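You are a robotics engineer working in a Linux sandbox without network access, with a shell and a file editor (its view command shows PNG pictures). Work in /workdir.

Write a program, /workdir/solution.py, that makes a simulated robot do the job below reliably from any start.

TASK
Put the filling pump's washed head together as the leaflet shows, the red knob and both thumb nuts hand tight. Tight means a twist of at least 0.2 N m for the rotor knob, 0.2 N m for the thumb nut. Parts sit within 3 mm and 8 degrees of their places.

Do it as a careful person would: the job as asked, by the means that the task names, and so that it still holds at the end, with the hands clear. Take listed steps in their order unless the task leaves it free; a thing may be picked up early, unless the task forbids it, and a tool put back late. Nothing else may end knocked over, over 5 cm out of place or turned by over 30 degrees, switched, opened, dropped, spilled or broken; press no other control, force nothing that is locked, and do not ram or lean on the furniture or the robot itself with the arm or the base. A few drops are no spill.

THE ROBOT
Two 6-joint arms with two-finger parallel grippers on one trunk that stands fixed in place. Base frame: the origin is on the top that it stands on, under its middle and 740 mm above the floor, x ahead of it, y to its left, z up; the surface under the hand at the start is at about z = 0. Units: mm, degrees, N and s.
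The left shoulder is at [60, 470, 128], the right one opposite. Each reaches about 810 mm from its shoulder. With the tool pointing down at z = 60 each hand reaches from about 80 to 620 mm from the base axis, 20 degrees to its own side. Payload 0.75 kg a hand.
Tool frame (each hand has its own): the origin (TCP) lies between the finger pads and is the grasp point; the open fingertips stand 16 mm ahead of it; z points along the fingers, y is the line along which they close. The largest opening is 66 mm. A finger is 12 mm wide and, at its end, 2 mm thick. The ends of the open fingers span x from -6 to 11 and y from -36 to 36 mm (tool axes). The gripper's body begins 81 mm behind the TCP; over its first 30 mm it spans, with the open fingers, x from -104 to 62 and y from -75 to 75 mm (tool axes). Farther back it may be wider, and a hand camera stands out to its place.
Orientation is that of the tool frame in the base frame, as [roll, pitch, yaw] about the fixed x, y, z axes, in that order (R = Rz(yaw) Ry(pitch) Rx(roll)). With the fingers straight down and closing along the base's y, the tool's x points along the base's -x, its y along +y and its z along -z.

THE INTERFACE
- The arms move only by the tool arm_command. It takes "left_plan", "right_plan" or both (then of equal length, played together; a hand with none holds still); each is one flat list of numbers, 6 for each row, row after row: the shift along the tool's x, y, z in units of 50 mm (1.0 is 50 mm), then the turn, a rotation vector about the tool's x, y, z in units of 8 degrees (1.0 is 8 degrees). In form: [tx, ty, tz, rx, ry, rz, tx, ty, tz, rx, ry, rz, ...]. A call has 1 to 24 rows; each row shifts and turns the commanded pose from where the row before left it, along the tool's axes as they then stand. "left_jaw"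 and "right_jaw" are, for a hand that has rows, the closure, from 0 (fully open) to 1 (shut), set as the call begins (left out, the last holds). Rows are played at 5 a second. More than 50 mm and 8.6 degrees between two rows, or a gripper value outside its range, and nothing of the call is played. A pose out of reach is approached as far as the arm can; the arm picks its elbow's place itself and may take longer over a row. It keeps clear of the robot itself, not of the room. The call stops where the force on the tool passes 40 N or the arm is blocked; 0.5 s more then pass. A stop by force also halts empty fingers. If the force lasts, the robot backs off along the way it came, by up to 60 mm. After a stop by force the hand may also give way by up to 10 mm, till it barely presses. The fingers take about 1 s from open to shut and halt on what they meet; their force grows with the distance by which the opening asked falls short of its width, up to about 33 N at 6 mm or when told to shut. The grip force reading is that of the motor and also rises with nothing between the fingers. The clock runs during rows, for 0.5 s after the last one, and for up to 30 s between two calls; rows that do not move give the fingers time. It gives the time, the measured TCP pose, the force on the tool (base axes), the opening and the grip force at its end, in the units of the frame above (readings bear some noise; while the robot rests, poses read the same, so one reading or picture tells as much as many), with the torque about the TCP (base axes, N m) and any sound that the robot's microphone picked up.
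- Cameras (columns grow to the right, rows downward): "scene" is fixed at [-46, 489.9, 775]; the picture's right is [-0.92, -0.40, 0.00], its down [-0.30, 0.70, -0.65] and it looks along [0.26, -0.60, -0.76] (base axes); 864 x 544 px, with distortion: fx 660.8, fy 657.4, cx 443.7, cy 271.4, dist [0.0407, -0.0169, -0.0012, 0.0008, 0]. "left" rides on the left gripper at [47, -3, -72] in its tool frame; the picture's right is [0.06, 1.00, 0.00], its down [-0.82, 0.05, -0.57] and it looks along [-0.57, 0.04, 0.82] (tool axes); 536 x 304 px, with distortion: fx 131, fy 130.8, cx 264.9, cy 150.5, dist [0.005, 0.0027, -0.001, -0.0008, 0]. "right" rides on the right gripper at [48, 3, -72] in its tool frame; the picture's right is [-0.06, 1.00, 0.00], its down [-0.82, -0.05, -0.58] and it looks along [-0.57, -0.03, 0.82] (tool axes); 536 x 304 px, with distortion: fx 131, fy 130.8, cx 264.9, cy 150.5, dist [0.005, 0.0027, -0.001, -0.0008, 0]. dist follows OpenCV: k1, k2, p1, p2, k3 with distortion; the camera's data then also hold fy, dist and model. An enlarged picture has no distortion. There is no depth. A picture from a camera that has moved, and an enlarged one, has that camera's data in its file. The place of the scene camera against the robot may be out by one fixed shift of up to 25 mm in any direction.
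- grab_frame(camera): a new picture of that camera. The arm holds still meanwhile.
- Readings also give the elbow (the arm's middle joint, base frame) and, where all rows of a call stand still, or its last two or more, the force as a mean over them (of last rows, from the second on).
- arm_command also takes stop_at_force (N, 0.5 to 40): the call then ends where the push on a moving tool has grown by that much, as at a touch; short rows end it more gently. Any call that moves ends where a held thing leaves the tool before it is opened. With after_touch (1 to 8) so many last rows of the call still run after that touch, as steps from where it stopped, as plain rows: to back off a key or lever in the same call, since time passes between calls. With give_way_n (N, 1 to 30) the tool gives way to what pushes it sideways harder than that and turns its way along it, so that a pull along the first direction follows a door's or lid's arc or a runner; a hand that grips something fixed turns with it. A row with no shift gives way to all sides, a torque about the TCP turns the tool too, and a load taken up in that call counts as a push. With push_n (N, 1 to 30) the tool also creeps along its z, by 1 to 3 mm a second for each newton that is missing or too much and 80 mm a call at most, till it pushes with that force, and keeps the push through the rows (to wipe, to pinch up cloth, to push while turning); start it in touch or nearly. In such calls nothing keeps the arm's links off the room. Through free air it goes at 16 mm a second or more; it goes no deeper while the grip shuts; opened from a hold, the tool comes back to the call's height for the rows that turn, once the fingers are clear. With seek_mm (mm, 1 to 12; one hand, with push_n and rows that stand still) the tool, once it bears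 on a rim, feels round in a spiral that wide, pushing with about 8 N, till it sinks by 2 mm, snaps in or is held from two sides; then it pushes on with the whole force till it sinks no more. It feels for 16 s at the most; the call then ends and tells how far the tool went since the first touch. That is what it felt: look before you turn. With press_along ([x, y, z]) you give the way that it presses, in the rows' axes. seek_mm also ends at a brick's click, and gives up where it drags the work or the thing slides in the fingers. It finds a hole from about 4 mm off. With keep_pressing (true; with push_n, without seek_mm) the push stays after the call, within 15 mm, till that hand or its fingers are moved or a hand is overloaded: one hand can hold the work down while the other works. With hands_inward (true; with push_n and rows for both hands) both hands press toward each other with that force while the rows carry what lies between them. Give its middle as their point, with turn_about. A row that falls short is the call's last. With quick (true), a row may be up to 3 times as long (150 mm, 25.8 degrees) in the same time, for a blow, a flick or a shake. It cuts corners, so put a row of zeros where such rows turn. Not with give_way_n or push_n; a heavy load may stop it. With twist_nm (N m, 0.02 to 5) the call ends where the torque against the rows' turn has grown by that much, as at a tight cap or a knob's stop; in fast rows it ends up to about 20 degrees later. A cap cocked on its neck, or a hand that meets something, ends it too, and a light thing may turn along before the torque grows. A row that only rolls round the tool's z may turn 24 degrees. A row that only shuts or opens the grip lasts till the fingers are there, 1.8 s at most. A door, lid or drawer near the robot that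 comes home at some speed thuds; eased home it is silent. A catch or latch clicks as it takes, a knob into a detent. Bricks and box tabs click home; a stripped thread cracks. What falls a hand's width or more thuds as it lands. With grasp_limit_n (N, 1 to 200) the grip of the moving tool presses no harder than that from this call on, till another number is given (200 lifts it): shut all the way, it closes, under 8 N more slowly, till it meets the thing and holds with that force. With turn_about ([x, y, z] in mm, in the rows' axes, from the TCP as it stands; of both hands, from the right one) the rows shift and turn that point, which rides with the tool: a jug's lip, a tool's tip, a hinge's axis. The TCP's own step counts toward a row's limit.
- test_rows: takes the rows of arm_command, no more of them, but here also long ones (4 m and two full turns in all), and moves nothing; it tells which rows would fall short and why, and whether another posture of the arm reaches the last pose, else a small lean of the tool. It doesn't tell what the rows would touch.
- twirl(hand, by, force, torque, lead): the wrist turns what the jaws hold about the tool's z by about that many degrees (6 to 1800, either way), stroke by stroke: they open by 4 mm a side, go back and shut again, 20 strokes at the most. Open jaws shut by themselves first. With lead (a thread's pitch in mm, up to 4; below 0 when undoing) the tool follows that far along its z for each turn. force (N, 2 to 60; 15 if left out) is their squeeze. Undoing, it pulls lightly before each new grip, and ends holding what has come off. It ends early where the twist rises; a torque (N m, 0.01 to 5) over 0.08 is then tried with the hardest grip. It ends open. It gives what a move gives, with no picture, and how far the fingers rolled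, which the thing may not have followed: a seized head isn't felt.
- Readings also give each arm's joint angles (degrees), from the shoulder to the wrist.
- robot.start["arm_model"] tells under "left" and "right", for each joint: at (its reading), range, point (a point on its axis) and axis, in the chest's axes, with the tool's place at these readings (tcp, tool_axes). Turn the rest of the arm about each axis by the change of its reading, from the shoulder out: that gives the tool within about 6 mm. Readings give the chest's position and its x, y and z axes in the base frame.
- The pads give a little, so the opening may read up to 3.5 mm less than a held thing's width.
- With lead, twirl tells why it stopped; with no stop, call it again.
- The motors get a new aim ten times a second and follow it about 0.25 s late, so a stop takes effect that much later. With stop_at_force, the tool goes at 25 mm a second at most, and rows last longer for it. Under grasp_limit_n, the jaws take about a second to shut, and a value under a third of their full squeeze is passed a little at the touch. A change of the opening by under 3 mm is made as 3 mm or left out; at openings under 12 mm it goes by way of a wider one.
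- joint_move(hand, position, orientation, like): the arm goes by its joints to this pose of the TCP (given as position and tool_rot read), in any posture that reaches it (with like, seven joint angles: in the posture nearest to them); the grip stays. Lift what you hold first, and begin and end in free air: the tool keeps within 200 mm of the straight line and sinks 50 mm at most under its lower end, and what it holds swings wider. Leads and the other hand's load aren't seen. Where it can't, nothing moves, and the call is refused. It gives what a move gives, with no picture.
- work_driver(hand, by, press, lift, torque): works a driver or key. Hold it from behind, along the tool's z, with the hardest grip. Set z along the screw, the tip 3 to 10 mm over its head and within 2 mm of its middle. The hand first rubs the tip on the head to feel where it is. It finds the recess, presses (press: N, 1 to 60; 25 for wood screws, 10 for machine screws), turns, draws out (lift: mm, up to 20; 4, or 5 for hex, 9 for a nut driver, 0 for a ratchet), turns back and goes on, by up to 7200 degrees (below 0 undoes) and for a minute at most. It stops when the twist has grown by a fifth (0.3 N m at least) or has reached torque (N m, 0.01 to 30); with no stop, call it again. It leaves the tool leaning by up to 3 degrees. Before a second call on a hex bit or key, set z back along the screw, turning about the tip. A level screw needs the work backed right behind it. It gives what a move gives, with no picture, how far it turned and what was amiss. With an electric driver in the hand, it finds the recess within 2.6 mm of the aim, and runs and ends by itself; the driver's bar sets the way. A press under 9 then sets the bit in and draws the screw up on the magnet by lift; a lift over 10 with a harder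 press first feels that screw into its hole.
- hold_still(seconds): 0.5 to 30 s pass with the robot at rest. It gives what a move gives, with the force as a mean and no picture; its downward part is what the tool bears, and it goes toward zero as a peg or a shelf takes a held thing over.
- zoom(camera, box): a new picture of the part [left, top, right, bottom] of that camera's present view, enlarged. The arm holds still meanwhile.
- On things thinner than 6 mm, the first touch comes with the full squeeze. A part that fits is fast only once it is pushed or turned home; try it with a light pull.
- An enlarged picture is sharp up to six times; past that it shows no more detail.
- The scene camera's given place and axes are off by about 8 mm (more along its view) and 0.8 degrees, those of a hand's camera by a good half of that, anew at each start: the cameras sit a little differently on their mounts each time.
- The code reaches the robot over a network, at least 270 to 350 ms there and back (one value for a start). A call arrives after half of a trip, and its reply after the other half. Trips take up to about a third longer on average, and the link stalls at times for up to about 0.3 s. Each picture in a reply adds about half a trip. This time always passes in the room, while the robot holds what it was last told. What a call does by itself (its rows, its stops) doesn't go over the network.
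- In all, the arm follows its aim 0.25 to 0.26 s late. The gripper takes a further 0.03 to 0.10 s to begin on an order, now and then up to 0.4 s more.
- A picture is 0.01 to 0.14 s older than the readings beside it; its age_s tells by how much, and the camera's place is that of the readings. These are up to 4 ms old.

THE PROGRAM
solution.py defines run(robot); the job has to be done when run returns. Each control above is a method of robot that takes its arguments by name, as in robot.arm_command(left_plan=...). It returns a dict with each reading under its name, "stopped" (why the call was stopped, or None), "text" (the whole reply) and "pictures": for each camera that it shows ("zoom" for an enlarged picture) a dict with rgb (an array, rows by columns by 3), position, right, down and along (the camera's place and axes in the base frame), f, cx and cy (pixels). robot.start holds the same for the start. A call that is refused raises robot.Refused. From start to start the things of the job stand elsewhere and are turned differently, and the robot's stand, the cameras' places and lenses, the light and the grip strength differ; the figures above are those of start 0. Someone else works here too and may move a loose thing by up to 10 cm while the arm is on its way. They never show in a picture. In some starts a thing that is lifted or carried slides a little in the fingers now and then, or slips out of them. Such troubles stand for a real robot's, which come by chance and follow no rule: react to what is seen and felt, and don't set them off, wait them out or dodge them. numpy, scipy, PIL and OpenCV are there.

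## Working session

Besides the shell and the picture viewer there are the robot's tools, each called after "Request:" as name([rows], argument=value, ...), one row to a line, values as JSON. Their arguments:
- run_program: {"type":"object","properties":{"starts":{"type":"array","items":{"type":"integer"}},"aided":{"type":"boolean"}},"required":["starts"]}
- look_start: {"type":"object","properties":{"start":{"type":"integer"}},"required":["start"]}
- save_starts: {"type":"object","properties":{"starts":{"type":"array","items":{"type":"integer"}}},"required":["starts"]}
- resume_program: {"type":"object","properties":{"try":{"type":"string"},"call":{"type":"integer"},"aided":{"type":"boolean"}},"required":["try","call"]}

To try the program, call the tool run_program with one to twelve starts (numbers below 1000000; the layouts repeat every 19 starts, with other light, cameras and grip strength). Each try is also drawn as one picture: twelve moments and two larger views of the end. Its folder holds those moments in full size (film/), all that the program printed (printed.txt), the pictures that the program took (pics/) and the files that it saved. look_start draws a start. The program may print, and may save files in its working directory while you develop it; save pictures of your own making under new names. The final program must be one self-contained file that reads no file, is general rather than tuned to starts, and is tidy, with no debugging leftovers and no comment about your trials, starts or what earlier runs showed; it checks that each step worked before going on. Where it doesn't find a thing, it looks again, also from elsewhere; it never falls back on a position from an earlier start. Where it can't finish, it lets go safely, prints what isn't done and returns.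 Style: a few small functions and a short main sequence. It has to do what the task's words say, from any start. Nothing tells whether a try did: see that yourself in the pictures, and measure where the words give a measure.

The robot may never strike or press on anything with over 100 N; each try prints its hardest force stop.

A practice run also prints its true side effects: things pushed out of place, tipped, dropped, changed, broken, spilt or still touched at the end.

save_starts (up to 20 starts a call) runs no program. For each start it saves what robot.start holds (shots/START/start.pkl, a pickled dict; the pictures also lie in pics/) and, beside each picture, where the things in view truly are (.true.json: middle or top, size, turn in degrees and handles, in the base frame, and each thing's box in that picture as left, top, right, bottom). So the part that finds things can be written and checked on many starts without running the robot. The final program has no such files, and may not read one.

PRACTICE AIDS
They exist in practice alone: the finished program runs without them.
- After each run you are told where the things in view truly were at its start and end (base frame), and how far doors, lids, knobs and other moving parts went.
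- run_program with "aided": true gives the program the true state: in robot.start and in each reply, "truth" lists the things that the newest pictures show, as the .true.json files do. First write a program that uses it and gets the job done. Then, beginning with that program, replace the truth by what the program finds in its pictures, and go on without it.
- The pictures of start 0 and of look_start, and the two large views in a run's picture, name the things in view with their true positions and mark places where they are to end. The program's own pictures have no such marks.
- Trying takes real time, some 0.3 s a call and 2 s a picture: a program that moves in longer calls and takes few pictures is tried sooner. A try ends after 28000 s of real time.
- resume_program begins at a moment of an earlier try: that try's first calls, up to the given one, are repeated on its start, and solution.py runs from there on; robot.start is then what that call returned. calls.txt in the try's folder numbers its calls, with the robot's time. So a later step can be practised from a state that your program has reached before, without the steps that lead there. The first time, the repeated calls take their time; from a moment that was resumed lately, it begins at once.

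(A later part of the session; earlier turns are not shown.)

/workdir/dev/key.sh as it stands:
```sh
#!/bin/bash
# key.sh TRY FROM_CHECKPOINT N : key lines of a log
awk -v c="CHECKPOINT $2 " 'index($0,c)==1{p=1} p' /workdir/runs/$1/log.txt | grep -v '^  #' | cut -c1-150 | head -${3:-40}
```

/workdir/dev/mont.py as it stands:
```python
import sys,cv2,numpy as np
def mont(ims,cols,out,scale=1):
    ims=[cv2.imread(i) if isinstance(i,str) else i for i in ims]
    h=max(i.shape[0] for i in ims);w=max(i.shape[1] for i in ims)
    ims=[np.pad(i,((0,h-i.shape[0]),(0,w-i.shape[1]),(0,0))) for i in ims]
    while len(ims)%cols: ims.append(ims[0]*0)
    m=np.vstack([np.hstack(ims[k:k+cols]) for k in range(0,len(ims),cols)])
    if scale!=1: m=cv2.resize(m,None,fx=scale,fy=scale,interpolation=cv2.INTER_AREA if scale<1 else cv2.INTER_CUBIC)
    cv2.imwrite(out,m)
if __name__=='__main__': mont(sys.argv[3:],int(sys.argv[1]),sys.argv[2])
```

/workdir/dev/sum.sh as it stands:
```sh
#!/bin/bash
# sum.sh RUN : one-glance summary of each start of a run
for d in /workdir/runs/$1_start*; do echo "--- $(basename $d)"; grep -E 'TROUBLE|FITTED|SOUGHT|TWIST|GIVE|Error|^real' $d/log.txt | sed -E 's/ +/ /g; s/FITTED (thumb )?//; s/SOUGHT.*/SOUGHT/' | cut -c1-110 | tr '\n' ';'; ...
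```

Request:
run_program(starts=[19,20,23,24,26,28,31,33,34,35], aided=true)

```text
start 19: the program ran to its end; ended at 1242 s after 850 calls; force stops 0; side effects: none; picture: runs/025_start19/film.png
truly, at the start (base frame, mm): filling pump middle [224.0, -56.0, 62.0], turned -94.0 degrees; pump rotor middle [340.0, 197.0, 24.0], turned 84.0 degrees; pump roller middle [100.0, 205.0, 8.0], turned 92.0 degrees; pump roller middle [211.0, 192.0, 16.0], turned -113.0 degrees; pump roller middle [102.0, 125.0, 8.0], turned 98.0 degrees; pump roller middle [135.0, 90.0, 16.0], turned -170.0 degrees; rotor disc middle [332.0, 88.0, 10.0], turned 81.0 degrees; tube track middle [305.0, -282.0, 29.0], turned 176.0 degrees; pump cover middle [118.0, -265.0, 18.0], turned 144.0 degrees; rotor knob middle [211.0, 123.0, 16.0], turned -180.0 degrees; thumb nut middle [208.0, 269.0, 8.0], turned 119.0 degrees; thumb nut middle [265.0, 132.0, 13.0], turned 81.0 degrees; rotor parts board middle [225.0, 165.0, 8.0], turned -90.0 degrees; filling pump leaflet middle [521.0, -120.0, 133.0], turned -92.0 degrees; track parts board middle [235.0, -265.0, 3.0], turned -90.0 degrees; teal t-shirt middle [493.0, 378.0, 44.0], its own corners (two of the hem, then the upper outer ends) [[587.0, 386.0, 4.0], [482.0, 359.0, 2.0], [573.0, 507.0, 12.0], [562.0, 318.0, 1.0]], the middle of its top edge [383.0, 410.0, 5.0], 12% lying open
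truly, at the end (base frame, mm): filling pump middle [224.0, -56.0, 62.0], turned -94.0 degrees; pump rotor middle [224.0, -56.0, 84.0], turned -4.0 degrees; pump roller middle [243.0, -56.0, 86.0], turned 18.0 degrees; rotor disc middle [224.0, -55.0, 101.0], turned -94.0 degrees; tube track middle [254.0, -59.0, 85.0], turned -95.0 degrees; pump cover middle [230.0, -56.0, 120.0], turned -94.0 degrees; rotor knob middle [224.0, -56.0, 116.0], turned -154.0 degrees; thumb nut middle [234.0, -6.0, 120.0], turned 90.0 degrees; thumb nut middle [226.0, -106.0, 120.0], turned -16.0 degrees; teal t-shirt middle [493.0, 378.0, 44.0], its own corners (two of the hem, then the upper outer ends) [[587.0, 386.0, 4.0], [482.0, 359.0, 2.0], [573.0, 507.0, 12.0], [562.0, 318.0, 1.0]], the middle of its top edge [383.0, 410.0, 5.0], 12% lying open; track parts board middle [235.0, -265.0, 3.0], turned -90.0 degrees; green t-shirt middle [482.0, -494.0, 46.0], its own corners (two of the hem, then the upper outer ends) [[383.0, -451.0, 2.0], [415.0, -469.0, 1.0], [385.0, -533.0, 30.0], [385.0, -519.0, 4.0]], the middle of its top edge [540.0, -515.0, 79.0], 12% lying open; rotor parts board middle [225.0, 165.0, 8.0], turned -90.0 degrees; filling pump leaflet middle [521.0, -120.0, 133.0], turned -92.0 degrees
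trying again: the rotor isn't where it was

start 20: the program ran to its end; ended at 1191 s after 796 calls; force stops 0; side effects: none; picture: runs/025_start20/film.png
truly, at the start (base frame, mm): filling pump middle [171.0, 41.0, 62.0], turned 98.0 degrees; pump rotor middle [280.0, 310.0, 26.0], turned -78.0 degrees; pump roller middle [111.0, 366.0, 10.0], turned -24.0 degrees; pump roller middle [172.0, 262.0, 16.0], turned 81.0 degrees; pump roller middle [98.0, 272.0, 8.0], turned 106.0 degrees; pump roller middle [173.0, 350.0, 16.0], turned 96.0 degrees; rotor disc middle [263.0, 205.0, 11.0], turned 179.0 degrees; tube track middle [304.0, -165.0, 29.0], turned -90.0 degrees; pump cover middle [190.0, -138.0, 19.0], turned -74.0 degrees; rotor knob middle [217.0, 325.0, 16.0], turned -90.0 degrees; thumb nut middle [217.0, 265.0, 13.0], turned -90.0 degrees; thumb nut middle [124.0, 319.0, 13.0], turned 176.0 degrees; rotor parts board middle [225.0, 265.0, 8.0], turned -90.0 degrees; green t-shirt middle [481.0, -394.0, 46.0], its own corners (two of the hem, then the upper outer ends) [[383.0, -351.0, 2.0], [415.0, -370.0, 1.0], [385.0, -434.0, 30.0], [385.0, -419.0, 4.0]], the middle of its top edge [540.0, -415.0, 79.0], 12% lying open; teal t-shirt middle [493.0, 477.0, 44.0], its own corners (two of the hem, then the upper outer ends) [[587.0, 486.0, 4.0], [483.0, 458.0, 2.0], [574.0, 606.0, 12.0], [562.0, 418.0, 1.0]], the middle of its top edge [383.0, 510.0, 5.0], 12% lying open; track parts board middle [235.0, -165.0, 3.0], turned -90.0 degrees
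truly, at the end (base frame, mm): filling pump middle [171.0, 41.0, 62.0], turned 98.0 degrees; pump rotor middle [171.0, 41.0, 84.0], turned -173.0 degrees; pump roller middle [173.0, 23.0, 86.0], turned -30.0 degrees; pump roller middle [169.0, 59.0, 86.0], turned -17.0 degrees; pump roller middle [153.0, 38.0, 86.0], turned -148.0 degrees; pump roller middle [190.0, 43.0, 86.0], turned 177.0 degrees; rotor disc middle [171.0, 41.0, 101.0], turned 97.0 degrees; tube track middle [142.0, 38.0, 85.0], turned 97.0 degrees; pump cover middle [166.0, 40.0, 120.0], turned 98.0 degrees; rotor knob middle [171.0, 41.0, 116.0], turned 90.0 degrees; thumb nut middle [158.0, 90.0, 120.0], turned -16.0 degrees; thumb nut middle [172.0, -9.0, 120.0], turned -114.0 degrees; green t-shirt middle [481.0, -394.0, 46.0], its own corners (two of the hem, then the upper outer ends) [[383.0, -351.0, 2.0], [415.0, -370.0, 1.0], [385.0, -434.0, 30.0], [385.0, -419.0, 4.0]], the middle of its top edge [540.0, -415.0, 79.0], 12% lying open; rotor parts board middle [225.0, 265.0, 8.0], turned -90.0 degrees; teal t-shirt middle [493.0, 477.0, 44.0], its own corners (two of the hem, then the upper outer ends) [[587.0, 486.0, 4.0], [483.0, 458.0, 2.0], [574.0, 606.0, 12.0], [562.0, 418.0, 1.0]], the middle of its top edge [383.0, 510.0, 5.0], 12% lying open; track parts board middle [235.0, -165.0, 3.0], turned -90.0 degrees

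start 23: the program ran to its end; ended at 1207 s after 821 calls; force stops 0; side effects: none; picture: runs/025_start23/film.png
truly, at the start (base frame, mm): filling pump middle [225.0, -50.0, 62.0], turned -90.0 degrees; pump rotor middle [130.0, 262.0, 25.0], turned -141.0 degrees; pump roller middle [216.0, 116.0, 16.0], turned 52.0 degrees; pump roller middle [349.0, 213.0, 8.0], turned 89.0 degrees; pump roller middle [204.0, 54.0, 8.0], turned 176.0 degrees; pump roller middle [165.0, 97.0, 16.0], turned -90.0 degrees; rotor disc middle [280.0, 120.0, 11.0], turned -110.0 degrees; tube track middle [304.0, -281.0, 29.0], turned 92.0 degrees; pump cover middle [158.0, -261.0, 19.0], turned 55.0 degrees; rotor knob middle [217.0, 225.0, 16.0], turned -90.0 degrees; thumb nut middle [112.0, 159.0, 10.0], turned 116.0 degrees; thumb nut middle [112.0, 107.0, 10.0], turned 154.0 degrees; teal t-shirt middle [493.0, 377.0, 44.0], its own corners (two of the hem, then the upper outer ends) [[587.0, 386.0, 4.0], [483.0, 358.0, 2.0], [574.0, 506.0, 12.0], [562.0, 318.0, 1.0]], the middle of its top edge [383.0, 410.0, 5.0], 12% lying open; filling pump leaflet middle [518.0, -13.0, 133.0], turned -92.0 degrees; rotor parts board middle [225.0, 165.0, 8.0], turned -90.0 degrees; track parts board middle [239.0, -267.0, 3.0], turned -82.0 degrees
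truly, at the end (base frame, mm): filling pump middle [225.0, -50.0, 62.0], turned -90.0 degrees; pump rotor middle [225.0, -50.0, 84.0], turned 0.0 degrees; pump roller middle [207.0, -51.0, 86.0], turned -41.0 degrees; rotor disc middle [225.0, -50.0, 101.0], turned -90.0 degrees; tube track middle [254.0, -49.0, 85.0], turned -90.0 degrees; pump cover middle [230.0, -50.0, 120.0], turned -89.0 degrees; rotor knob middle [225.0, -50.0, 116.0], turned -70.0 degrees; thumb nut middle [231.0, -100.0, 120.0], turned 166.0 degrees; thumb nut middle [231.0, 0.0, 120.0], turned 100.0 degrees; teal t-shirt middle [493.0, 377.0, 44.0], its own corners (two of the hem, then the upper outer ends) [[587.0, 386.0, 4.0], [483.0, 358.0, 2.0], [574.0, 506.0, 12.0], [562.0, 318.0, 1.0]], the middle of its top edge [383.0, 410.0, 5.0], 12% lying open; track parts board middle [239.0, -267.0, 3.0], turned -82.0 degrees; green t-shirt middle [481.0, -494.0, 46.0], its own corners (two of the hem, then the upper outer ends) [[383.0, -451.0, 2.0], [415.0, -470.0, 1.0], [385.0, -534.0, 30.0], [385.0, -519.0, 4.0]], the middle of its top edge [540.0, -515.0, 79.0], 12% lying open; rotor parts board middle [225.0, 165.0, 8.0], turned -90.0 degrees

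start 24: the program ran to its end; ended at 1358 s after 873 calls; force stops 0; side effects: none; picture: runs/025_start24/film.png
truly, at the start (base frame, mm): filling pump middle [225.0, -50.0, 62.0], turned -90.0 degrees; pump rotor middle [280.0, 210.0, 26.0], turned -78.0 degrees; pump roller middle [220.0, 55.0, 8.0], turned 5.0 degrees; pump roller middle [99.0, 102.0, 8.0], turned 93.0 degrees; pump roller middle [107.0, 122.0, 8.0], turned 128.0 degrees; pump roller middle [164.0, 257.0, 16.0], turned -11.0 degrees; rotor disc middle [329.0, 119.0, 11.0], turned 167.0 degrees; tube track middle [289.0, -228.0, 29.0], turned 76.0 degrees; pump cover middle [143.0, -267.0, 19.0], turned 57.0 degrees; rotor knob middle [206.0, 197.0, 16.0], turned 32.0 degrees; thumb nut middle [113.0, 201.0, 10.0], turned 82.0 degrees; thumb nut middle [217.0, 105.0, 13.0], turned -90.0 degrees; filling pump leaflet middle [492.0, -118.0, 133.0], turned -91.0 degrees; rotor parts board middle [225.0, 165.0, 8.0], turned -90.0 degrees; teal t-shirt middle [493.0, 377.0, 44.0], its own corners (two of the hem, then the upper outer ends) [[587.0, 386.0, 4.0], [483.0, 358.0, 2.0], [574.0, 506.0, 12.0], [562.0, 318.0, 1.0]], the middle of its top edge [383.0, 410.0, 5.0], 12% lying open; track parts board middle [235.0, -265.0, 3.0], turned -90.0 degrees
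truly, at the end (base frame, mm): filling pump middle [225.0, -52.0, 62.0], turned -91.0 degrees; pump rotor middle [226.0, -52.0, 84.0], turned 89.0 degrees; pump roller middle [208.0, -52.0, 86.0], turned 111.0 degrees; rotor disc middle [226.0, -52.0, 101.0], turned 89.0 degrees; tube track middle [255.0, -52.0, 85.0], turned -91.0 degrees; pump cover middle [231.0, -51.0, 120.0], turned -91.0 degrees; rotor knob middle [225.0, -52.0, 116.0], turned 67.0 degrees; thumb nut middle [230.0, -102.0, 120.0], turned 123.0 degrees; thumb nut middle [232.0, -2.0, 120.0], turned 106.0 degrees; teal t-shirt middle [493.0, 377.0, 44.0], its own corners (two of the hem, then the upper outer ends) [[587.0, 386.0, 4.0], [483.0, 358.0, 2.0], [574.0, 506.0, 12.0], [562.0, 318.0, 1.0]], the middle of its top edge [383.0, 410.0, 5.0], 12% lying open; track parts board middle [235.0, -265.0, 3.0], turned -90.0 degrees; green t-shirt middle [481.0, -494.0, 46.0], its own corners (two of the hem, then the upper outer ends) [[383.0, -451.0, 2.0], [415.0, -470.0, 1.0], [385.0, -534.0, 30.0], [385.0, -519.0, 4.0]], the middle of its top edge [540.0, -515.0, 79.0], 12% lying open; rotor parts board middle [225.0, 165.0, 8.0], turned -90.0 degrees; filling pump leaflet middle [492.0, -118.0, 133.0], turned -91.0 degrees

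start 26: the program ran to its end; ended at 1109 s after 754 calls; force stops 0; side effects: none; picture: runs/025_start26/film.png
truly, at the start (base frame, mm): filling pump middle [225.0, -50.0, 62.0], turned -90.0 degrees; pump rotor middle [124.0, 108.0, 26.0], turned 0.0 degrees; pump roller middle [260.0, 95.0, 16.0], turned -87.0 degrees; pump roller middle [322.0, 157.0, 16.0], turned -54.0 degrees; pump roller middle [340.0, 211.0, 10.0], turned 125.0 degrees; pump roller middle [213.0, 164.0, 16.0], turned 76.0 degrees; rotor disc middle [333.0, 104.0, 10.0], turned 95.0 degrees; tube track middle [302.0, -218.0, 29.0], turned -92.0 degrees; pump cover middle [164.0, -287.0, 19.0], turned -123.0 degrees; rotor knob middle [271.0, 141.0, 16.0], turned -28.0 degrees; thumb nut middle [113.0, 229.0, 10.0], turned 149.0 degrees; thumb nut middle [232.0, 230.0, 13.0], turned -144.0 degrees; filling pump leaflet middle [513.0, -87.0, 133.0], turned -94.0 degrees; rotor parts board middle [225.0, 165.0, 8.0], turned -90.0 degrees; track parts board middle [235.0, -265.0, 3.0], turned -90.0 degrees; teal t-shirt middle [493.0, 378.0, 44.0], its own corners (two of the hem, then the upper outer ends) [[587.0, 386.0, 4.0], [482.0, 359.0, 2.0], [573.0, 507.0, 12.0], [562.0, 318.0, 1.0]], the middle of its top edge [383.0, 410.0, 5.0], 12% lying open
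truly, at the end (base frame, mm): filling pump middle [225.0, -50.0, 62.0], turned -90.0 degrees; pump rotor middle [225.0, -50.0, 84.0], turned 91.0 degrees; pump roller middle [226.0, -68.0, 86.0], turned -65.0 degrees; pump roller middle [243.0, -50.0, 86.0], turned 51.0 degrees; pump roller middle [207.0, -50.0, 86.0], turned 125.0 degrees; pump roller middle [225.0, -32.0, 86.0], turned 46.0 degrees; rotor disc middle [226.0, -50.0, 101.0], turned 0.0 degrees; tube track middle [254.0, -49.0, 85.0], turned -89.0 degrees; pump cover middle [230.0, -50.0, 120.0], turned -90.0 degrees; rotor knob middle [225.0, -50.0, 116.0], turned 22.0 degrees; thumb nut middle [231.0, -100.0, 120.0], turned -148.0 degrees; thumb nut middle [231.0, 0.0, 120.0], turned 95.0 degrees; teal t-shirt middle [493.0, 378.0, 44.0], its own corners (two of the hem, then the upper outer ends) [[587.0, 386.0, 4.0], [482.0, 359.0, 2.0], [573.0, 507.0, 12.0], [562.0, 318.0, 1.0]], the middle of its top edge [383.0, 410.0, 5.0], 12% lying open; track parts board middle [235.0, -265.0, 3.0], turned -90.0 degrees; green t-shirt middle [482.0, -494.0, 46.0], its own corners (two of the hem, then the upper outer ends) [[383.0, -451.0, 2.0], [415.0, -469.0, 1.0], [385.0, -533.0, 30.0], [385.0, -519.0, 4.0]], the middle of its top edge [540.0, -515.0, 79.0], 12% lying open; rotor parts board middle [225.0, 165.0, 8.0], turned -90.0 degrees

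start 28: the program ran to its end; ended at 1326 s after 938 calls; force stops 0; side effects: none; picture: runs/025_start28/film.png
truly, at the start (base frame, mm): filling pump middle [171.0, -37.0, 62.0], turned -89.0 degrees; pump rotor middle [265.0, 258.0, 26.0], turned 32.0 degrees; pump roller middle [138.0, 259.0, 16.0], turned -115.0 degrees; pump roller middle [177.0, 175.0, 16.0], turned 169.0 degrees; pump roller middle [278.0, 121.0, 16.0], turned 67.0 degrees; pump roller middle [50.0, 174.0, 8.0], turned 85.0 degrees; rotor disc middle [197.0, 102.0, 11.0], turned 91.0 degrees; tube track middle [308.0, -327.0, 29.0], turned 14.0 degrees; pump cover middle [117.0, -287.0, 19.0], turned -68.0 degrees; rotor knob middle [75.0, 216.0, 16.0], turned 32.0 degrees; thumb nut middle [248.0, 182.0, 13.0], turned -91.0 degrees; thumb nut middle [80.0, 134.0, 13.0], turned 93.0 degrees; teal t-shirt middle [443.0, 377.0, 44.0], its own corners (two of the hem, then the upper outer ends) [[537.0, 386.0, 4.0], [433.0, 358.0, 2.0], [524.0, 506.0, 12.0], [512.0, 318.0, 1.0]], the middle of its top edge [333.0, 410.0, 5.0], 12% lying open; green t-shirt middle [431.0, -494.0, 46.0], its own corners (two of the hem, then the upper outer ends) [[333.0, -451.0, 2.0], [365.0, -470.0, 1.0], [335.0, -534.0, 30.0], [335.0, -519.0, 4.0]], the middle of its top edge [490.0, -515.0, 79.0], 12% lying open; track parts board middle [185.0, -265.0, 3.0], turned -90.0 degrees; rotor parts board middle [175.0, 165.0, 8.0], turned -90.0 degrees
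truly, at the end (base frame, mm): filling pump middle [171.0, -37.0, 62.0], turned -89.0 degrees; pump rotor middle [171.0, -38.0, 84.0], turned 90.0 degrees; pump roller middle [153.0, -38.0, 86.0], turned 69.0 degrees; rotor disc middle [171.0, -38.0, 101.0], turned -90.0 degrees; tube track middle [199.0, -37.0, 85.0], turned -89.0 degrees; pump cover middle [175.0, -38.0, 120.0], turned -88.0 degrees; rotor knob middle [171.0, -37.0, 116.0], turned -34.0 degrees; thumb nut middle [178.0, -87.0, 120.0], turned -116.0 degrees; thumb nut middle [175.0, 13.0, 120.0], turned 3.0 degrees; teal t-shirt middle [443.0, 377.0, 44.0], its own corners (two of the hem, then the upper outer ends) [[537.0, 386.0, 4.0], [433.0, 358.0, 2.0], [524.0, 506.0, 12.0], [512.0, 318.0, 1.0]], the middle of its top edge [333.0, 410.0, 5.0], 12% lying open; green t-shirt middle [431.0, -494.0, 46.0], its own corners (two of the hem, then the upper outer ends) [[333.0, -451.0, 2.0], [365.0, -470.0, 1.0], [335.0, -534.0, 30.0], [335.0, -519.0, 4.0]], the middle of its top edge [490.0, -515.0, 79.0], 12% lying open; track parts board middle [185.0, -265.0, 3.0], turned -90.0 degrees; rotor parts board middle [175.0, 165.0, 8.0], turned -90.0 degrees; filling pump leaflet middle [453.0, -17.0, 133.0], turned -86.0 degrees
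trying again: no roller was found

start 31: the program ran to its end; ended at 1686 s after 1135 calls; force stops 0; side effects: none; picture: runs/025_start31/film.png
truly, at the start (base frame, mm): filling pump middle [224.0, -51.0, 62.0], turned -85.0 degrees; pump rotor middle [328.0, 199.0, 26.0], turned 22.0 degrees; pump roller middle [108.0, 118.0, 8.0], turned 90.0 degrees; pump roller middle [255.0, 202.0, 16.0], turned -149.0 degrees; pump roller middle [165.0, 258.0, 16.0], turned 93.0 degrees; pump roller middle [112.0, 255.0, 10.0], turned -47.0 degrees; rotor disc middle [281.0, 117.0, 11.0], turned -111.0 degrees; tube track middle [329.0, -230.0, 29.0], turned 91.0 degrees; pump cover middle [118.0, -279.0, 18.0], turned 149.0 degrees; rotor knob middle [207.0, 285.0, 12.0], turned 10.0 degrees; thumb nut middle [156.0, 79.0, 13.0], turned -91.0 degrees; thumb nut middle [218.0, 104.0, 13.0], turned -91.0 degrees; teal t-shirt middle [493.0, 377.0, 44.0], its own corners (two of the hem, then the upper outer ends) [[587.0, 386.0, 4.0], [483.0, 358.0, 2.0], [574.0, 506.0, 12.0], [562.0, 318.0, 1.0]], the middle of its top edge [383.0, 410.0, 5.0], 12% lying open; green t-shirt middle [481.0, -494.0, 46.0], its own corners (two of the hem, then the upper outer ends) [[383.0, -451.0, 2.0], [415.0, -470.0, 1.0], [385.0, -534.0, 30.0], [385.0, -519.0, 4.0]], the middle of its top edge [540.0, -515.0, 79.0], 12% lying open; track parts board middle [235.0, -265.0, 3.0], turned -90.0 degrees; rotor parts board middle [227.0, 164.0, 8.0], turned -91.0 degrees
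truly, at the end (base frame, mm): filling pump middle [224.0, -51.0, 62.0], turned -85.0 degrees; pump rotor middle [224.0, -51.0, 84.0], turned 4.0 degrees; pump roller middle [225.0, -70.0, 86.0], turned -172.0 degrees; rotor disc middle [224.0, -51.0, 101.0], turned 94.0 degrees; tube track middle [254.0, -48.0, 85.0], turned -86.0 degrees; pump cover middle [230.0, -51.0, 120.0], turned -85.0 degrees; rotor knob middle [224.0, -51.0, 116.0], turned 61.0 degrees; thumb nut middle [226.0, -1.0, 120.0], turned 170.0 degrees; thumb nut middle [234.0, -101.0, 120.0], turned -126.0 degrees; teal t-shirt middle [493.0, 377.0, 44.0], its own corners (two of the hem, then the upper outer ends) [[587.0, 386.0, 4.0], [483.0, 358.0, 2.0], [574.0, 506.0, 12.0], [562.0, 318.0, 1.0]], the middle of its top edge [383.0, 410.0, 5.0], 12% lying open; track parts board middle [235.0, -265.0, 3.0], turned -90.0 degrees; green t-shirt middle [481.0, -494.0, 46.0], its own corners (two of the hem, then the upper outer ends) [[383.0, -451.0, 2.0], [415.0, -470.0, 1.0], [385.0, -534.0, 30.0], [385.0, -519.0, 4.0]], the middle of its top edge [540.0, -515.0, 79.0], 12% lying open; rotor parts board middle [227.0, 164.0, 8.0], turned -91.0 degrees; filling pump leaflet middle [510.0, -72.0, 133.0], turned -92.0 degrees
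trying again: the track doesn't go on
trying again: the track doesn't go on
trying again: the track doesn't go on

start 33: the program ran to its end; ended at 1300 s after 868 calls; force stops 0; side effects: none; picture: runs/025_start33/film.png
truly, at the start (base frame, mm): filling pump middle [226.0, -55.0, 62.0], turned -85.0 degrees; pump rotor middle [282.0, 256.0, 26.0], turned -64.0 degrees; pump roller middle [151.0, 277.0, 8.0], turned -3.0 degrees; pump roller middle [111.0, 161.0, 10.0], turned 176.0 degrees; pump roller middle [165.0, 142.0, 16.0], turned -90.0 degrees; pump roller middle [148.0, 89.0, 16.0], turned -25.0 degrees; rotor disc middle [341.0, 177.0, 9.0], turned -4.0 degrees; tube track middle [317.0, -265.0, 29.0], turned 84.0 degrees; pump cover middle [126.0, -242.0, 19.0], turned 17.0 degrees; rotor knob middle [106.0, 211.0, 10.0], turned 42.0 degrees; thumb nut middle [217.0, 165.0, 13.0], turned -90.0 degrees; thumb nut middle [217.0, 105.0, 13.0], turned -90.0 degrees; teal t-shirt middle [493.0, 377.0, 44.0], its own corners (two of the hem, then the upper outer ends) [[587.0, 386.0, 4.0], [483.0, 358.0, 2.0], [574.0, 506.0, 12.0], [562.0, 318.0, 1.0]], the middle of its top edge [383.0, 410.0, 5.0], 12% lying open; green t-shirt middle [481.0, -494.0, 46.0], its own corners (two of the hem, then the upper outer ends) [[383.0, -451.0, 2.0], [415.0, -470.0, 1.0], [385.0, -534.0, 30.0], [385.0, -519.0, 4.0]], the middle of its top edge [540.0, -515.0, 79.0], 12% lying open; rotor parts board middle [225.0, 165.0, 8.0], turned -90.0 degrees; track parts board middle [235.0, -265.0, 3.0], turned -90.0 degrees
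truly, at the end (base frame, mm): filling pump middle [226.0, -55.0, 62.0], turned -85.0 degrees; pump rotor middle [226.0, -56.0, 84.0], turned -85.0 degrees; rotor disc middle [226.0, -56.0, 101.0], turned -175.0 degrees; tube track middle [255.0, -53.0, 85.0], turned -85.0 degrees; pump cover middle [231.0, -55.0, 120.0], turned -85.0 degrees; rotor knob middle [226.0, -55.0, 116.0], turned -71.0 degrees; thumb nut middle [228.0, -5.0, 120.0], turned 16.0 degrees; thumb nut middle [237.0, -105.0, 120.0], turned -163.0 degrees; teal t-shirt middle [493.0, 377.0, 44.0], its own corners (two of the hem, then the upper outer ends) [[587.0, 386.0, 4.0], [483.0, 358.0, 2.0], [574.0, 506.0, 12.0], [562.0, 318.0, 1.0]], the middle of its top edge [383.0, 410.0, 5.0], 12% lying open; track parts board middle [235.0, -265.0, 3.0], turned -90.0 degrees; green t-shirt middle [481.0, -494.0, 46.0], its own corners (two of the hem, then the upper outer ends) [[383.0, -451.0, 2.0], [415.0, -470.0, 1.0], [385.0, -534.0, 30.0], [385.0, -519.0, 4.0]], the middle of its top edge [540.0, -515.0, 79.0], 12% lying open; rotor parts board middle [224.0, 165.0, 8.0], turned -90.0 degrees; filling pump leaflet middle [518.0, -106.0, 133.0], turned -89.0 degrees

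start 34: the program ran to its end; ended at 1210 s after 849 calls; force stops 0; side effects: none; picture: runs/025_start34/film.png
truly, at the start (base frame, mm): filling pump middle [189.0, -55.0, 62.0], turned 98.0 degrees; pump rotor middle [334.0, 228.0, 25.0], turned -78.0 degrees; pump roller middle [150.0, 189.0, 16.0], turned -87.0 degrees; pump roller middle [234.0, 278.0, 8.0], turned 171.0 degrees; pump roller middle [248.0, 195.0, 16.0], turned 133.0 degrees; pump roller middle [141.0, 109.0, 16.0], turned 35.0 degrees; rotor disc middle [332.0, 123.0, 10.0], turned -115.0 degrees; tube track middle [315.0, -251.0, 29.0], turned 79.0 degrees; pump cover middle [133.0, -281.0, 19.0], turned 97.0 degrees; rotor knob middle [205.0, 199.0, 16.0], turned -57.0 degrees; thumb nut middle [115.0, 246.0, 11.0], turned -169.0 degrees; thumb nut middle [168.0, 253.0, 13.0], turned -140.0 degrees; teal t-shirt middle [493.0, 378.0, 44.0], its own corners (two of the hem, then the upper outer ends) [[587.0, 386.0, 4.0], [482.0, 359.0, 2.0], [573.0, 507.0, 12.0], [562.0, 318.0, 1.0]], the middle of its top edge [383.0, 410.0, 5.0], 12% lying open; filling pump leaflet middle [524.0, -95.0, 133.0], turned -91.0 degrees; rotor parts board middle [225.0, 165.0, 8.0], turned -90.0 degrees; track parts board middle [235.0, -265.0, 3.0], turned -90.0 degrees
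truly, at the end (base frame, mm): filling pump middle [189.0, -55.0, 62.0], turned 98.0 degrees; pump rotor middle [189.0, -55.0, 84.0], turned -172.0 degrees; rotor disc middle [189.0, -55.0, 101.0], turned -172.0 degrees; tube track middle [161.0, -59.0, 85.0], turned 98.0 degrees; pump cover middle [184.0, -56.0, 120.0], turned 98.0 degrees; rotor knob middle [189.0, -55.0, 116.0], turned -19.0 degrees; thumb nut middle [176.0, -6.0, 120.0], turned 66.0 degrees; thumb nut middle [190.0, -105.0, 120.0], turned 20.0 degrees; track parts board middle [235.0, -265.0, 3.0], turned -90.0 degrees; teal t-shirt middle [493.0, 378.0, 44.0], its own corners (two of the hem, then the upper outer ends) [[587.0, 386.0, 4.0], [482.0, 359.0, 2.0], [573.0, 507.0, 12.0], [562.0, 318.0, 1.0]], the middle of its top edge [383.0, 410.0, 5.0], 12% lying open; green t-shirt middle [482.0, -494.0, 46.0], its own corners (two of the hem, then the upper outer ends) [[383.0, -451.0, 2.0], [415.0, -469.0, 1.0], [385.0, -533.0, 30.0], [385.0, -519.0, 4.0]], the middle of its top edge [540.0, -515.0, 79.0], 12% lying open; rotor parts board middle [225.0, 165.0, 8.0], turned -90.0 degrees; filling pump leaflet middle [524.0, -95.0, 133.0], turned -91.0 degrees
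trying again: the roller isn't where it was

start 35: the program ran to its end; ended at 1314 s after 906 calls; force stops 1, the hardest at 40 N; side effects: none; picture: runs/025_start35/film.png
truly, at the start (base frame, mm): filling pump middle [228.0, -45.0, 62.0], turned -88.0 degrees; pump rotor middle [297.0, 246.0, 26.0], turned 105.0 degrees; pump roller middle [210.0, 117.0, 16.0], turned -174.0 degrees; pump roller middle [128.0, 279.0, 8.0], turned 6.0 degrees; pump roller middle [250.0, 82.0, 16.0], turned 175.0 degrees; pump roller middle [137.0, 97.0, 16.0], turned 89.0 degrees; rotor disc middle [321.0, 163.0, 11.0], turned -3.0 degrees; tube track middle [268.0, -280.0, 29.0], turned -120.0 degrees; pump cover middle [117.0, -327.0, 19.0], turned -58.0 degrees; rotor knob middle [190.0, 241.0, 16.0], turned 100.0 degrees; thumb nut middle [217.0, 165.0, 13.0], turned -90.0 degrees; thumb nut middle [115.0, 184.0, 11.0], turned 66.0 degrees; teal t-shirt middle [493.0, 377.0, 44.0], its own corners (two of the hem, then the upper outer ends) [[587.0, 386.0, 4.0], [483.0, 358.0, 2.0], [574.0, 506.0, 12.0], [562.0, 318.0, 1.0]], the middle of its top edge [383.0, 410.0, 5.0], 12% lying open; rotor parts board middle [225.0, 165.0, 8.0], turned -90.0 degrees; green t-shirt middle [481.0, -494.0, 46.0], its own corners (two of the hem, then the upper outer ends) [[383.0, -451.0, 2.0], [415.0, -470.0, 1.0], [385.0, -534.0, 30.0], [385.0, -519.0, 4.0]], the middle of its top edge [540.0, -515.0, 79.0], 12% lying open; track parts board middle [235.0, -265.0, 3.0], turned -90.0 degrees
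truly, at the end (base frame, mm): filling pump middle [228.0, -45.0, 62.0], turned -88.0 degrees; pump rotor middle [228.0, -45.0, 84.0], turned 93.0 degrees; pump roller middle [227.0, -26.0, 86.0], turned 80.0 degrees; pump roller middle [209.0, -45.0, 86.0], turned 40.0 degrees; pump roller middle [247.0, -44.0, 86.0], turned 117.0 degrees; rotor disc middle [228.0, -45.0, 101.0], turned -179.0 degrees; tube track middle [257.0, -44.0, 85.0], turned -89.0 degrees; pump cover middle [233.0, -45.0, 120.0], turned -88.0 degrees; rotor knob middle [228.0, -45.0, 116.0], turned 135.0 degrees; thumb nut middle [236.0, -95.0, 120.0], turned -42.0 degrees; thumb nut middle [233.0, 5.0, 120.0], turned 120.0 degrees; teal t-shirt middle [493.0, 377.0, 44.0], its own corners (two of the hem, then the upper outer ends) [[587.0, 386.0, 4.0], [483.0, 358.0, 2.0], [574.0, 506.0, 12.0], [562.0, 318.0, 1.0]], the middle of its top edge [383.0, 410.0, 5.0], 12% lying open; track parts board middle [235.0, -265.0, 3.0], turned -90.0 degrees; green t-shirt middle [481.0, -494.0, 46.0], its own corners (two of the hem, then the upper outer ends) [[383.0, -451.0, 2.0], [415.0, -470.0, 1.0], [385.0, -534.0, 30.0], [385.0, -519.0, 4.0]], the middle of its top edge [540.0, -515.0, 79.0], 12% lying open; rotor parts board middle [225.0, 165.0, 8.0], turned -90.0 degrees; filling pump leaflet middle [493.0, -134.0, 133.0], turned -86.0 degrees
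trying again: stopped in row 1 (right hand): the force on the tool passed its limit at 40 N (the readings are from after the stop); the commanded pose is now the measured one
```

```bash
cd /workdir; mkdir -p dev/bak25 && cp dev/p[0-9]_*.py dev/hook.py dev/bak25/; dev/sum.sh 025 | cut -c1-700
```

```text
--- 025_start19
 TROUBLE the rotor isn't where it was; rotor 273.4; roller 317.5; roller 359.3; roller 432.6; roller 513.7; disc 559.0; TWIST 0.3484169238991209 at 62; TWIST 0.4827662126322964 at -154; knob 736.7; track 789.4; SOUGHT; cover 840.4; TWIST 0.3216306530210966 at -149; TWIST 0.3930192465597357 at -153; nut 1040.1; TWIST 0.3251655497739533 at -135; TWIST 0.42787557126934017 at -134; nut 1235.7;real 2654 cpu 110;
--- 025_start20
 rotor 242.6; roller 285.2; roller 356.6; roller 398.3; roller 438.3; disc 474.9; TWIST 0.3944750977193578 at 84; TWIST 0.3195347061937654 at -145; knob 662.9; SOUGHT; track 742.7; SOUGHT; cover 793.0; TWIST 0 at 119; TWIST 0.4263703479570672 at -130; TWIST 0.361310681331166 at -156; nut 988.6; TWIST 0 at 119; TWIST 0.34769645480185896 at -127; TWIST 0.5052554204862449 at -157; nut 1184.4;real 2711 cpu 112;
--- 025_start23
 rotor 234.0; SOUGHT; roller 283.0; roller 324.3; roller 411.2; roller 486.8; disc 523.5; TWIST 0.4141893889448196 at 69; TWIST 0.3943909337760035 at -152; knob 712.9; track 768.3; cover 805.7; TWIST 0.31716172782311614 at -153; TWIST 0.37378483522897904 at -154; nut 1011.9; TWIST 0.4109658669518362 at -148; TWIST 0.4698302440982847 at -145; nut 1199.9;real 2519 cpu 111;
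--- 025_start24
 rotor 246.7; roller 321.9; roller 371.1; SOUGHT; roller 456.9; roller 549.6; disc 590.6; TWIST 0 at 120; TWIST 0 at 119; TWIST 0 at 119; TWIST 0.3771760191202683 at -120; TWIST 0.48801771539321553 at -159; knob 809.5; track 869.4; cover 912.6; TWIST 0 at 119; TWIST 0 at 119; TWIST 0.33082410218147046 at -41; TWIST 0.2918704528221676 at -131; nut 1149.7; TWIST 0.5126984981775261 at -154; TWIST 0.463550792512225 at -153; nut 1351.0;real 2950 cpu 114;
--- 025_start26
 rotor 235.8; roller 276.5; roller 316.7; roller 354.7; roller 393.4; disc 435.3; TWIST 0.3028745506755739 at 66; TWIST 0.3915598030390694 at -156; knob 618.2; track 661.3; cover 696.3; TWIST 0.37122143338967395 at -107; TWIST 0.42996608775377787 at -123; nut 901.6; TWIST 0 at 119; TWIST 0.34351662218741025 at -139; TWIST 0.3623151871888768 at -138; nut 1102.2;real 2455 cpu 106;
--- 025_start28
 rotor 238.5; roller 278.0; roller 323.0; roller 360.4; TROUBLE no roller was found; roller 558.6; disc 600.5; TWIST 0.3832880509480184 at 71; TWIST 0.43685415133694655 at -151; knob 779.1; SOUGHT; SOUGHT; track 904.5; cover 938.1; TWIST 0.3133169515801852 at -150; TWIST 0.3601317193655771 at -144; nut 1129.4; TWIST 0.31672276534502736 at -143; TWIST 0.34271096291005354 at -140; nut 1319.4;real 2876 cpu 142;
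--- 025_start31
 rotor 234.7; roller 269.8; roller 308.2; roller 384.3; roller 431.2; disc 474.0; TWIST 0 at 120; TWIST 0 at 118; TWIST 0.3448692425241895 at -148; TWIST 0.446684715511246 at -146; knob 708.9; SOUGHT; SOUGHT; SOUGHT; TROUBLE the track doesn't go on; GIVE UP 21.6; SOUGHT; SOUGHT; SOUGHT; TROUBLE the track doesn't go on; GIVE UP 21.6; SOUGHT; SOUGHT; SOUGHT; TROUBLE the track doesn't go on; GIVE UP 21.6; track 1242.5; cover 1279.3; SOUGHT; TWIST 0 at 118; TWIST 0.32538561031175944 at -139; TWIST 0.3854352779174675 at -140; nut 1483.3; TWIST 0.3565650510853645 at -119; TWIST 0.33896952922564483 at -150; nut 1675.8;real 3523 cpu 124;
--- 025_start33
 rotor 226.2; roller 264.5; roller 311.3; roller 352.3; roller 423.2; disc 471.4; TWIST 0 at 119; TWIST 0 at 119; TWIST 0 at 119; TWIST 0.3256324411489413 at -141; TWIST 0.4022427895185977 at -153; knob 681.8; SOUGHT; SOUGHT; SOUGHT; track 812.4; cover 846.0; TWIST 0 at 119; TWIST 0.33795130794358086 at -137; TWIST 0.26933743343768474 at -126; TWIST 0.5214277385585719 at -153; TWIST 0.5077244688436219 at -153; nut 1101.4; TWIST 0.46900297165446364 at -152; TWIST 0.4283464095212059 at -152; nut 1294.0;real 2840 cpu 110;
--- 025_start34
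 rotor 237.1; TROUBLE the roller isn't where it was; roller 303.8; roller 344.8; roller 430.2; roller 473.2; disc 509.5; TWIST 0.4319054148328901 at 69; TWIST 0.43604814140246123 at -154; knob 692.6; track 740.1; SOUGHT; cover 804.1; TWIST 0 at 120; TWIST 0.3275023497251298 at -123; TWIST 0.4997685944522231 at -155; nut 998.5; TWIST 0.42253922034019437 at -108; TWIST 0.425559120504388 at -150; nut 1200.0;real 2635 cpu 116;
--- 025_start35
 SOUGHT; rotor 261.6; roller 305.2; roller 344.7; roller 392.9; roller 474.9; disc 527.1; TWIST 0 at 120; TWIST 0.37877814078532884 at 132; TWIST 0.40175317188142506 at -136; knob 722.9; track 767.2; TROUBLE the cover has slipped in the fingers; GIVE UP 35.4; TROUBLE stopped in row 1 (right hand): the force on the tool passed its limit at 40 N (the readings are from ; cover 906.6; TWIST 0 at 119; TWIST 0.3691404630451246 at -143; TWIST 0.4003549621461667 at -141; nut 1116.3; TWIST 0 at 119; TWIST 0.3079510404323141 at -125; TWIST 0.5092597351230866 at -151; nut 1307.9;real 2729 cpu 108;
```

```bash
cd /workdir; grep -n -m1 -B16 -A6 'TROUBLE stopped' runs/025_start35/log.txt | cut -c1-190; echo; dev/key.sh 025_start31 7 75 | grep -v '^    v'
```

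```text
725-    v141 COVER 0.82 at [233.5 -46.8 144. ] tilt 16.5 yaw -87.5
726-    held [ 0.2 -0.1  0.2] [27.2  3.7  0.4] 35.4
727-    v142 Group 0.53 at [247.  -44.3  94.2] tilt 0.2 yaw -86.4
728-    pump right [ 0.3 -0.1  0. ] 1.9 z -0.1
729-  TROUBLE the cover has slipped in the fingers
730-  GIVE UP 35.4
731-  #570 791.5 joint hand=right position=[265.98184008141106, -47.09275789375621, 180.37528268554888] orientation=[178.22804773323216, -11.89104591138182, -177.05466066314597] like=[59.4, 
732-  #572 795.0  R=12 | [144.5, -302.5, 67.2] F [0.5, 10.0, 7.1] M [-0.71, 0.18, -0.2] g 35.5 33.0  
733-  #573 796.3  R=2 | [144.8, -305.5, 52.9] F [1.6, 6.6, 10.0] M [-0.81, 0.29, -0.17] g 35.5 33.2  
734-    v143 COVER 0.16 at [ 115.6 -329.7   47.8] tilt 11.8 yaw -58.7
735-    v143 COVER 0.37 at [ 124.  -322.    62.8] tilt 43.5 yaw -60.1
736-    held [ 1.4 -0.6  2.3] [-16.2   2.1  -0. ] 35.5
737-  #575 799.3  R=7 | [140.2, -312.2, 41.8] F [3.1, 9.4, 2.7] M [-0.53, 0.12, 0.03] g 35.1 32.8  
738-  #576 800.3  R=1 | [140.8, -313.5, 35.5] F [-1.2, -4.8, 22.9] M [-0.02, 0.44, 0.0] g 35.2 33.1  
739-  #577 801.8  R=1 | [141.9, -312.9, 33.7] F [1.1, 0.3, 1.0] M [0.38, 0.22, 0.05] g 35.1 32.7 STOP stops so far: 1, the hardest at 40 N / stopped in row 1 (right hand): the force on the t
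740-  #578 802.8 joint hand=right position=[142.49021943928267, -311.11383388553344, 35.27189830948876] orientation=[-178.81968659775325, 15.893844724563484, -148.1603357557881] like=[75.8, 
741:  TROUBLE stopped in row 1 (right hand): the force on the tool passed its limit at 40 N (the readings are from after the stop); the commanded pose is now the measured one
742-  #579 803.8 joint hand=right position=[142.48942638200293, -311.113846259788, 35.3728898075513] orientation=[-178.82028311131597, 15.893798040709035, -148.26055409320466] like=[75.8, -2
743-  #580 805.3  R=2 grasp_limit_n=200 R_jaw=0.35 | [141.7, -313.4, 33.6] F [-1.0, -2.5, -0.5] M [0.29, -0.1, 0.17] g 43.0 0.2  stops so far: 1, the hardest at 40 N
744-  #581 806.7  R=3 | [140.5, -312.3, 74.9] F [0.7, 1.3, -5.8] M [0.19, -0.1, 0.04] g 43.0 0.0  stops so far: 1, the hardest at 40 N
745-  #582 807.8 joint hand=left position=[302.7539132045974, 399.54150453801583, 206.21569574394988] orientation=[-179.81656274421965, 1.2227990051926874, 175.43167095588834] like=[16.2, -2
746-  #584 811.8  R=14 | [222.7, -74.4, 214.9] F [-1.0, -4.2, -2.3] M [-0.28, 0.17, -0.01] g 43.0 0.0  stops so far: 1, the hardest at 40 N
747-    v144 Group 0.63 at [247.2 -45.7  94.2] tilt 0.2 yaw -87.6

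CHECKPOINT 7 call 518 t 708.9
===== track 708.9
  plan right 0 0.0 final
    pump right [ 0.9 -0.3 -0. ] -1.4 z 0.1
  plan right 0 0.0 final
    INSP track [ 328.5 -232.6   26.6] 0.76 1 -> [ 327.8 -231.    26.4] 0.79 0
  plan right 0 -1.0 final
  pick [ 327.8 -231.    26.4] 0 truth ([329.0, -230.0, 29.0], 0, 91.0)
    held [0.2 0.1 2. ] [0.3 0.2 0.2] 21.6
    held [-0.1  0.3  2.2] [0.2 0.1 0.3] 21.6
    pump right [0.  1.4 0. ] 0.5 z 0.1
    held [-0.1  0.3  2.2] [0.1 0.  0.4] 21.6
    pump right [0. 0. 0.] 0.0 z 0.1
    lined [ 0.3 -0.2 64.5] turn [ 0.1 -0.2 -0. ]
    lowered False [-1.4  3.  55.5] turn [0.6 0.8 0.1]
    SOUGHT [ 0.3  6.5 40. ] turn [1.8 0.8 1.3]
    lowered False [ 0.1  6.2 40.3] turn [1.1 1.1 1.2]
    held [-0.3 -2.4  1.1] [-9.7 -1.   0.2] 21.6
    pump right [-0.  -1.7 -0. ] 3.2 z 0.1
    held [ 0.2 -1.2  1.4] [-12.1   0.3  -0.1] 21.6
    pump right [ 0.  0. -0.] 0.0 z 0.1
    lined [-0.2 -0.2 66.5] turn [-0.2 -0.2  0.1]
    lowered False [-1.2  1.3 61.4] turn [0.2 0.5 0.2]
    SOUGHT [-2.7  1.2 59. ] turn [ 0.5  0.9 -0.3]
    lowered False [-2.7  1.8 58.3] turn [ 0.8  1.1 -0.1]
    held [ 0.3 -2.7  0.9] [-18.5   0.4  -0.9] 21.6
    pump right [ 0.  0. -0.] 0.0 z 0.1
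    held [ 0.1 -2.6  1.1] [-18.4  -0.4  -0.1] 21.6
    pump right [1.4 1.4 0. ] 0.0 z 0.1
    lined [ 0.1  0.3 65.5] turn [-0. -0. -0.]
    lowered False [-1.   1.1 62.7] turn [0.4 0.2 0.3]
    SOUGHT [ 1.9  3.8 59.8] turn [0.3 0.8 4.7]
    lowered False [-0.7  3.  59.3] turn [ 0.6  0.7 -0.3]
  TROUBLE the track doesn't go on
  GIVE UP 21.6
    held [-0.4 -5.3 -0.4] [-20.7  -1.2   0.5] 21.6
    pump right [-0.8 -0.6 -0. ] -2.4 z 0.1
    pump right [-0.  -0.3 -0. ] -0.7 z 0.1
  CHECK track None
  plan right 0 0.0 final
    pump right [-0.8 -0.3 -0. ] -0.8 z 0.1
  plan right 0 0.0 final
  plan right 0 -1.0 final
  pick [ 329.8 -230.7   26.5] 0 truth ([331.0, -230.0, 29.0], 0, 90.0)
    held [0.1 0.  0.1] [-0.  -0.2 -0. ] 21.6
    held [-0.2  0.1  0.3] [-0.1 -0.3  0.1] 21.6
    pump right [0. 0. 0.] 0.0 z 0.1
    held [-0.2  0.   0.3] [ 0.  -0.3  0.1] 21.6
```

```bash
cd /workdir; dev/key.sh 025_start31 7 140 | grep -E '^    v|lined|lowered|TROUBLE' | cut -c1-90 | head -34; n=$(dev/key.sh 025_start31 7 10 | grep -o -m1 'v[0-9]*' | tr -d v); python3 dev/mont.py 3 /tmp/m.png $(for i in 0 3 4 6 8 9; do printf "runs/025_start31/v%03d.jpg " $((n+i)); done)
```

```text
    v133 Group 0.43 at [224.9 -52.1  94.5] tilt 0.2 yaw -86.3
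    v134 TRACK 0.79 at [ 327.8 -231.    26.4] tilt 0.4 yaw 91.1
    v135 TRACK 0.75 at [ 327.2 -232.5   60.4] tilt 0.6 yaw 91.2
    v136 TRACK 0.71 at [252.8 -50.5 158.9] tilt 0.1 yaw -86.4
    v137 Group 0.58 at [226.3 -52.   94.5] tilt 0.2 yaw -85.8
    v138 TRACK 0.72 at [253.3 -49.3 153.3] tilt 0.1 yaw -86.0
    v139 Group 0.20 at [230.2 -40.5  94.5] tilt 0.2 yaw -85.9
    lined [ 0.3 -0.2 64.5] turn [ 0.1 -0.2 -0. ]
    lowered False [-1.4  3.  55.5] turn [0.6 0.8 0.1]
    lowered False [ 0.1  6.2 40.3] turn [1.1 1.1 1.2]
    v140 TRACK 0.58 at [249.3 -48.7 161.7] tilt 10.2 yaw -86.0
    v141 Group 0.71 at [224.6 -52.1  94.5] tilt 0.2 yaw -82.6
    v142 TRACK 0.70 at [253.1 -47.8 155.1] tilt 3.0 yaw -82.5
    v143 Group 0.00 at [224.6 -52.2  94.5] tilt 0.2 yaw -85.6
    lined [-0.2 -0.2 66.5] turn [-0.2 -0.2  0.1]
    lowered False [-1.2  1.3 61.4] turn [0.2 0.5 0.2]
    lowered False [-2.7  1.8 58.3] turn [ 0.8  1.1 -0.1]
    v144 TRACK 0.73 at [250.9 -51.8 157.2] tilt 6.6 yaw -83.3
    v145 Group 0.00 at [224.6 -52.2  94.5] tilt 0.2 yaw -85.6
    v146 TRACK 0.74 at [253.4 -50.9 152.8] tilt 0.7 yaw -81.7
    v147 Group 0.50 at [226.2 -53.4  94.5] tilt 0.2 yaw -82.6
    lined [ 0.1  0.3 65.5] turn [-0. -0. -0.]
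    lowered False [-1.   1.1 62.7] turn [0.4 0.2 0.3]
    lowered False [-0.7  3.  59.3] turn [ 0.6  0.7 -0.3]
  TROUBLE the track doesn't go on
    v148 TRACK 0.70 at [ 332.  -228.1   45.2] tilt 2.6 yaw 91.9
    v149 Group 0.60 at [225.5 -52.7  94.5] tilt 0.2 yaw -85.1
    v150 TRACK 0.16 at [247.5 -51.2  81. ] tilt 7.6 yaw -84.7
    v151 Group 0.46 at [225.2 -52.8  94.4] tilt 0.1 yaw -85.8
    v152 TRACK 0.24 at [254.9 -53.   90.1] tilt 20.8 yaw -87.6
    v153 Group 0.46 at [224.9 -52.   94.4] tilt 0.2 yaw -86.6
    v154 TRACK 0.76 at [ 329.8 -230.7   26.5] tilt 0.4 yaw 90.4
    v155 TRACK 0.77 at [ 328.8 -232.1   61. ] tilt 0.6 yaw 90.6
    v156 TRACK 0.73 at [253.1 -50.7 155.8] tilt 0.1 yaw -86.4
```

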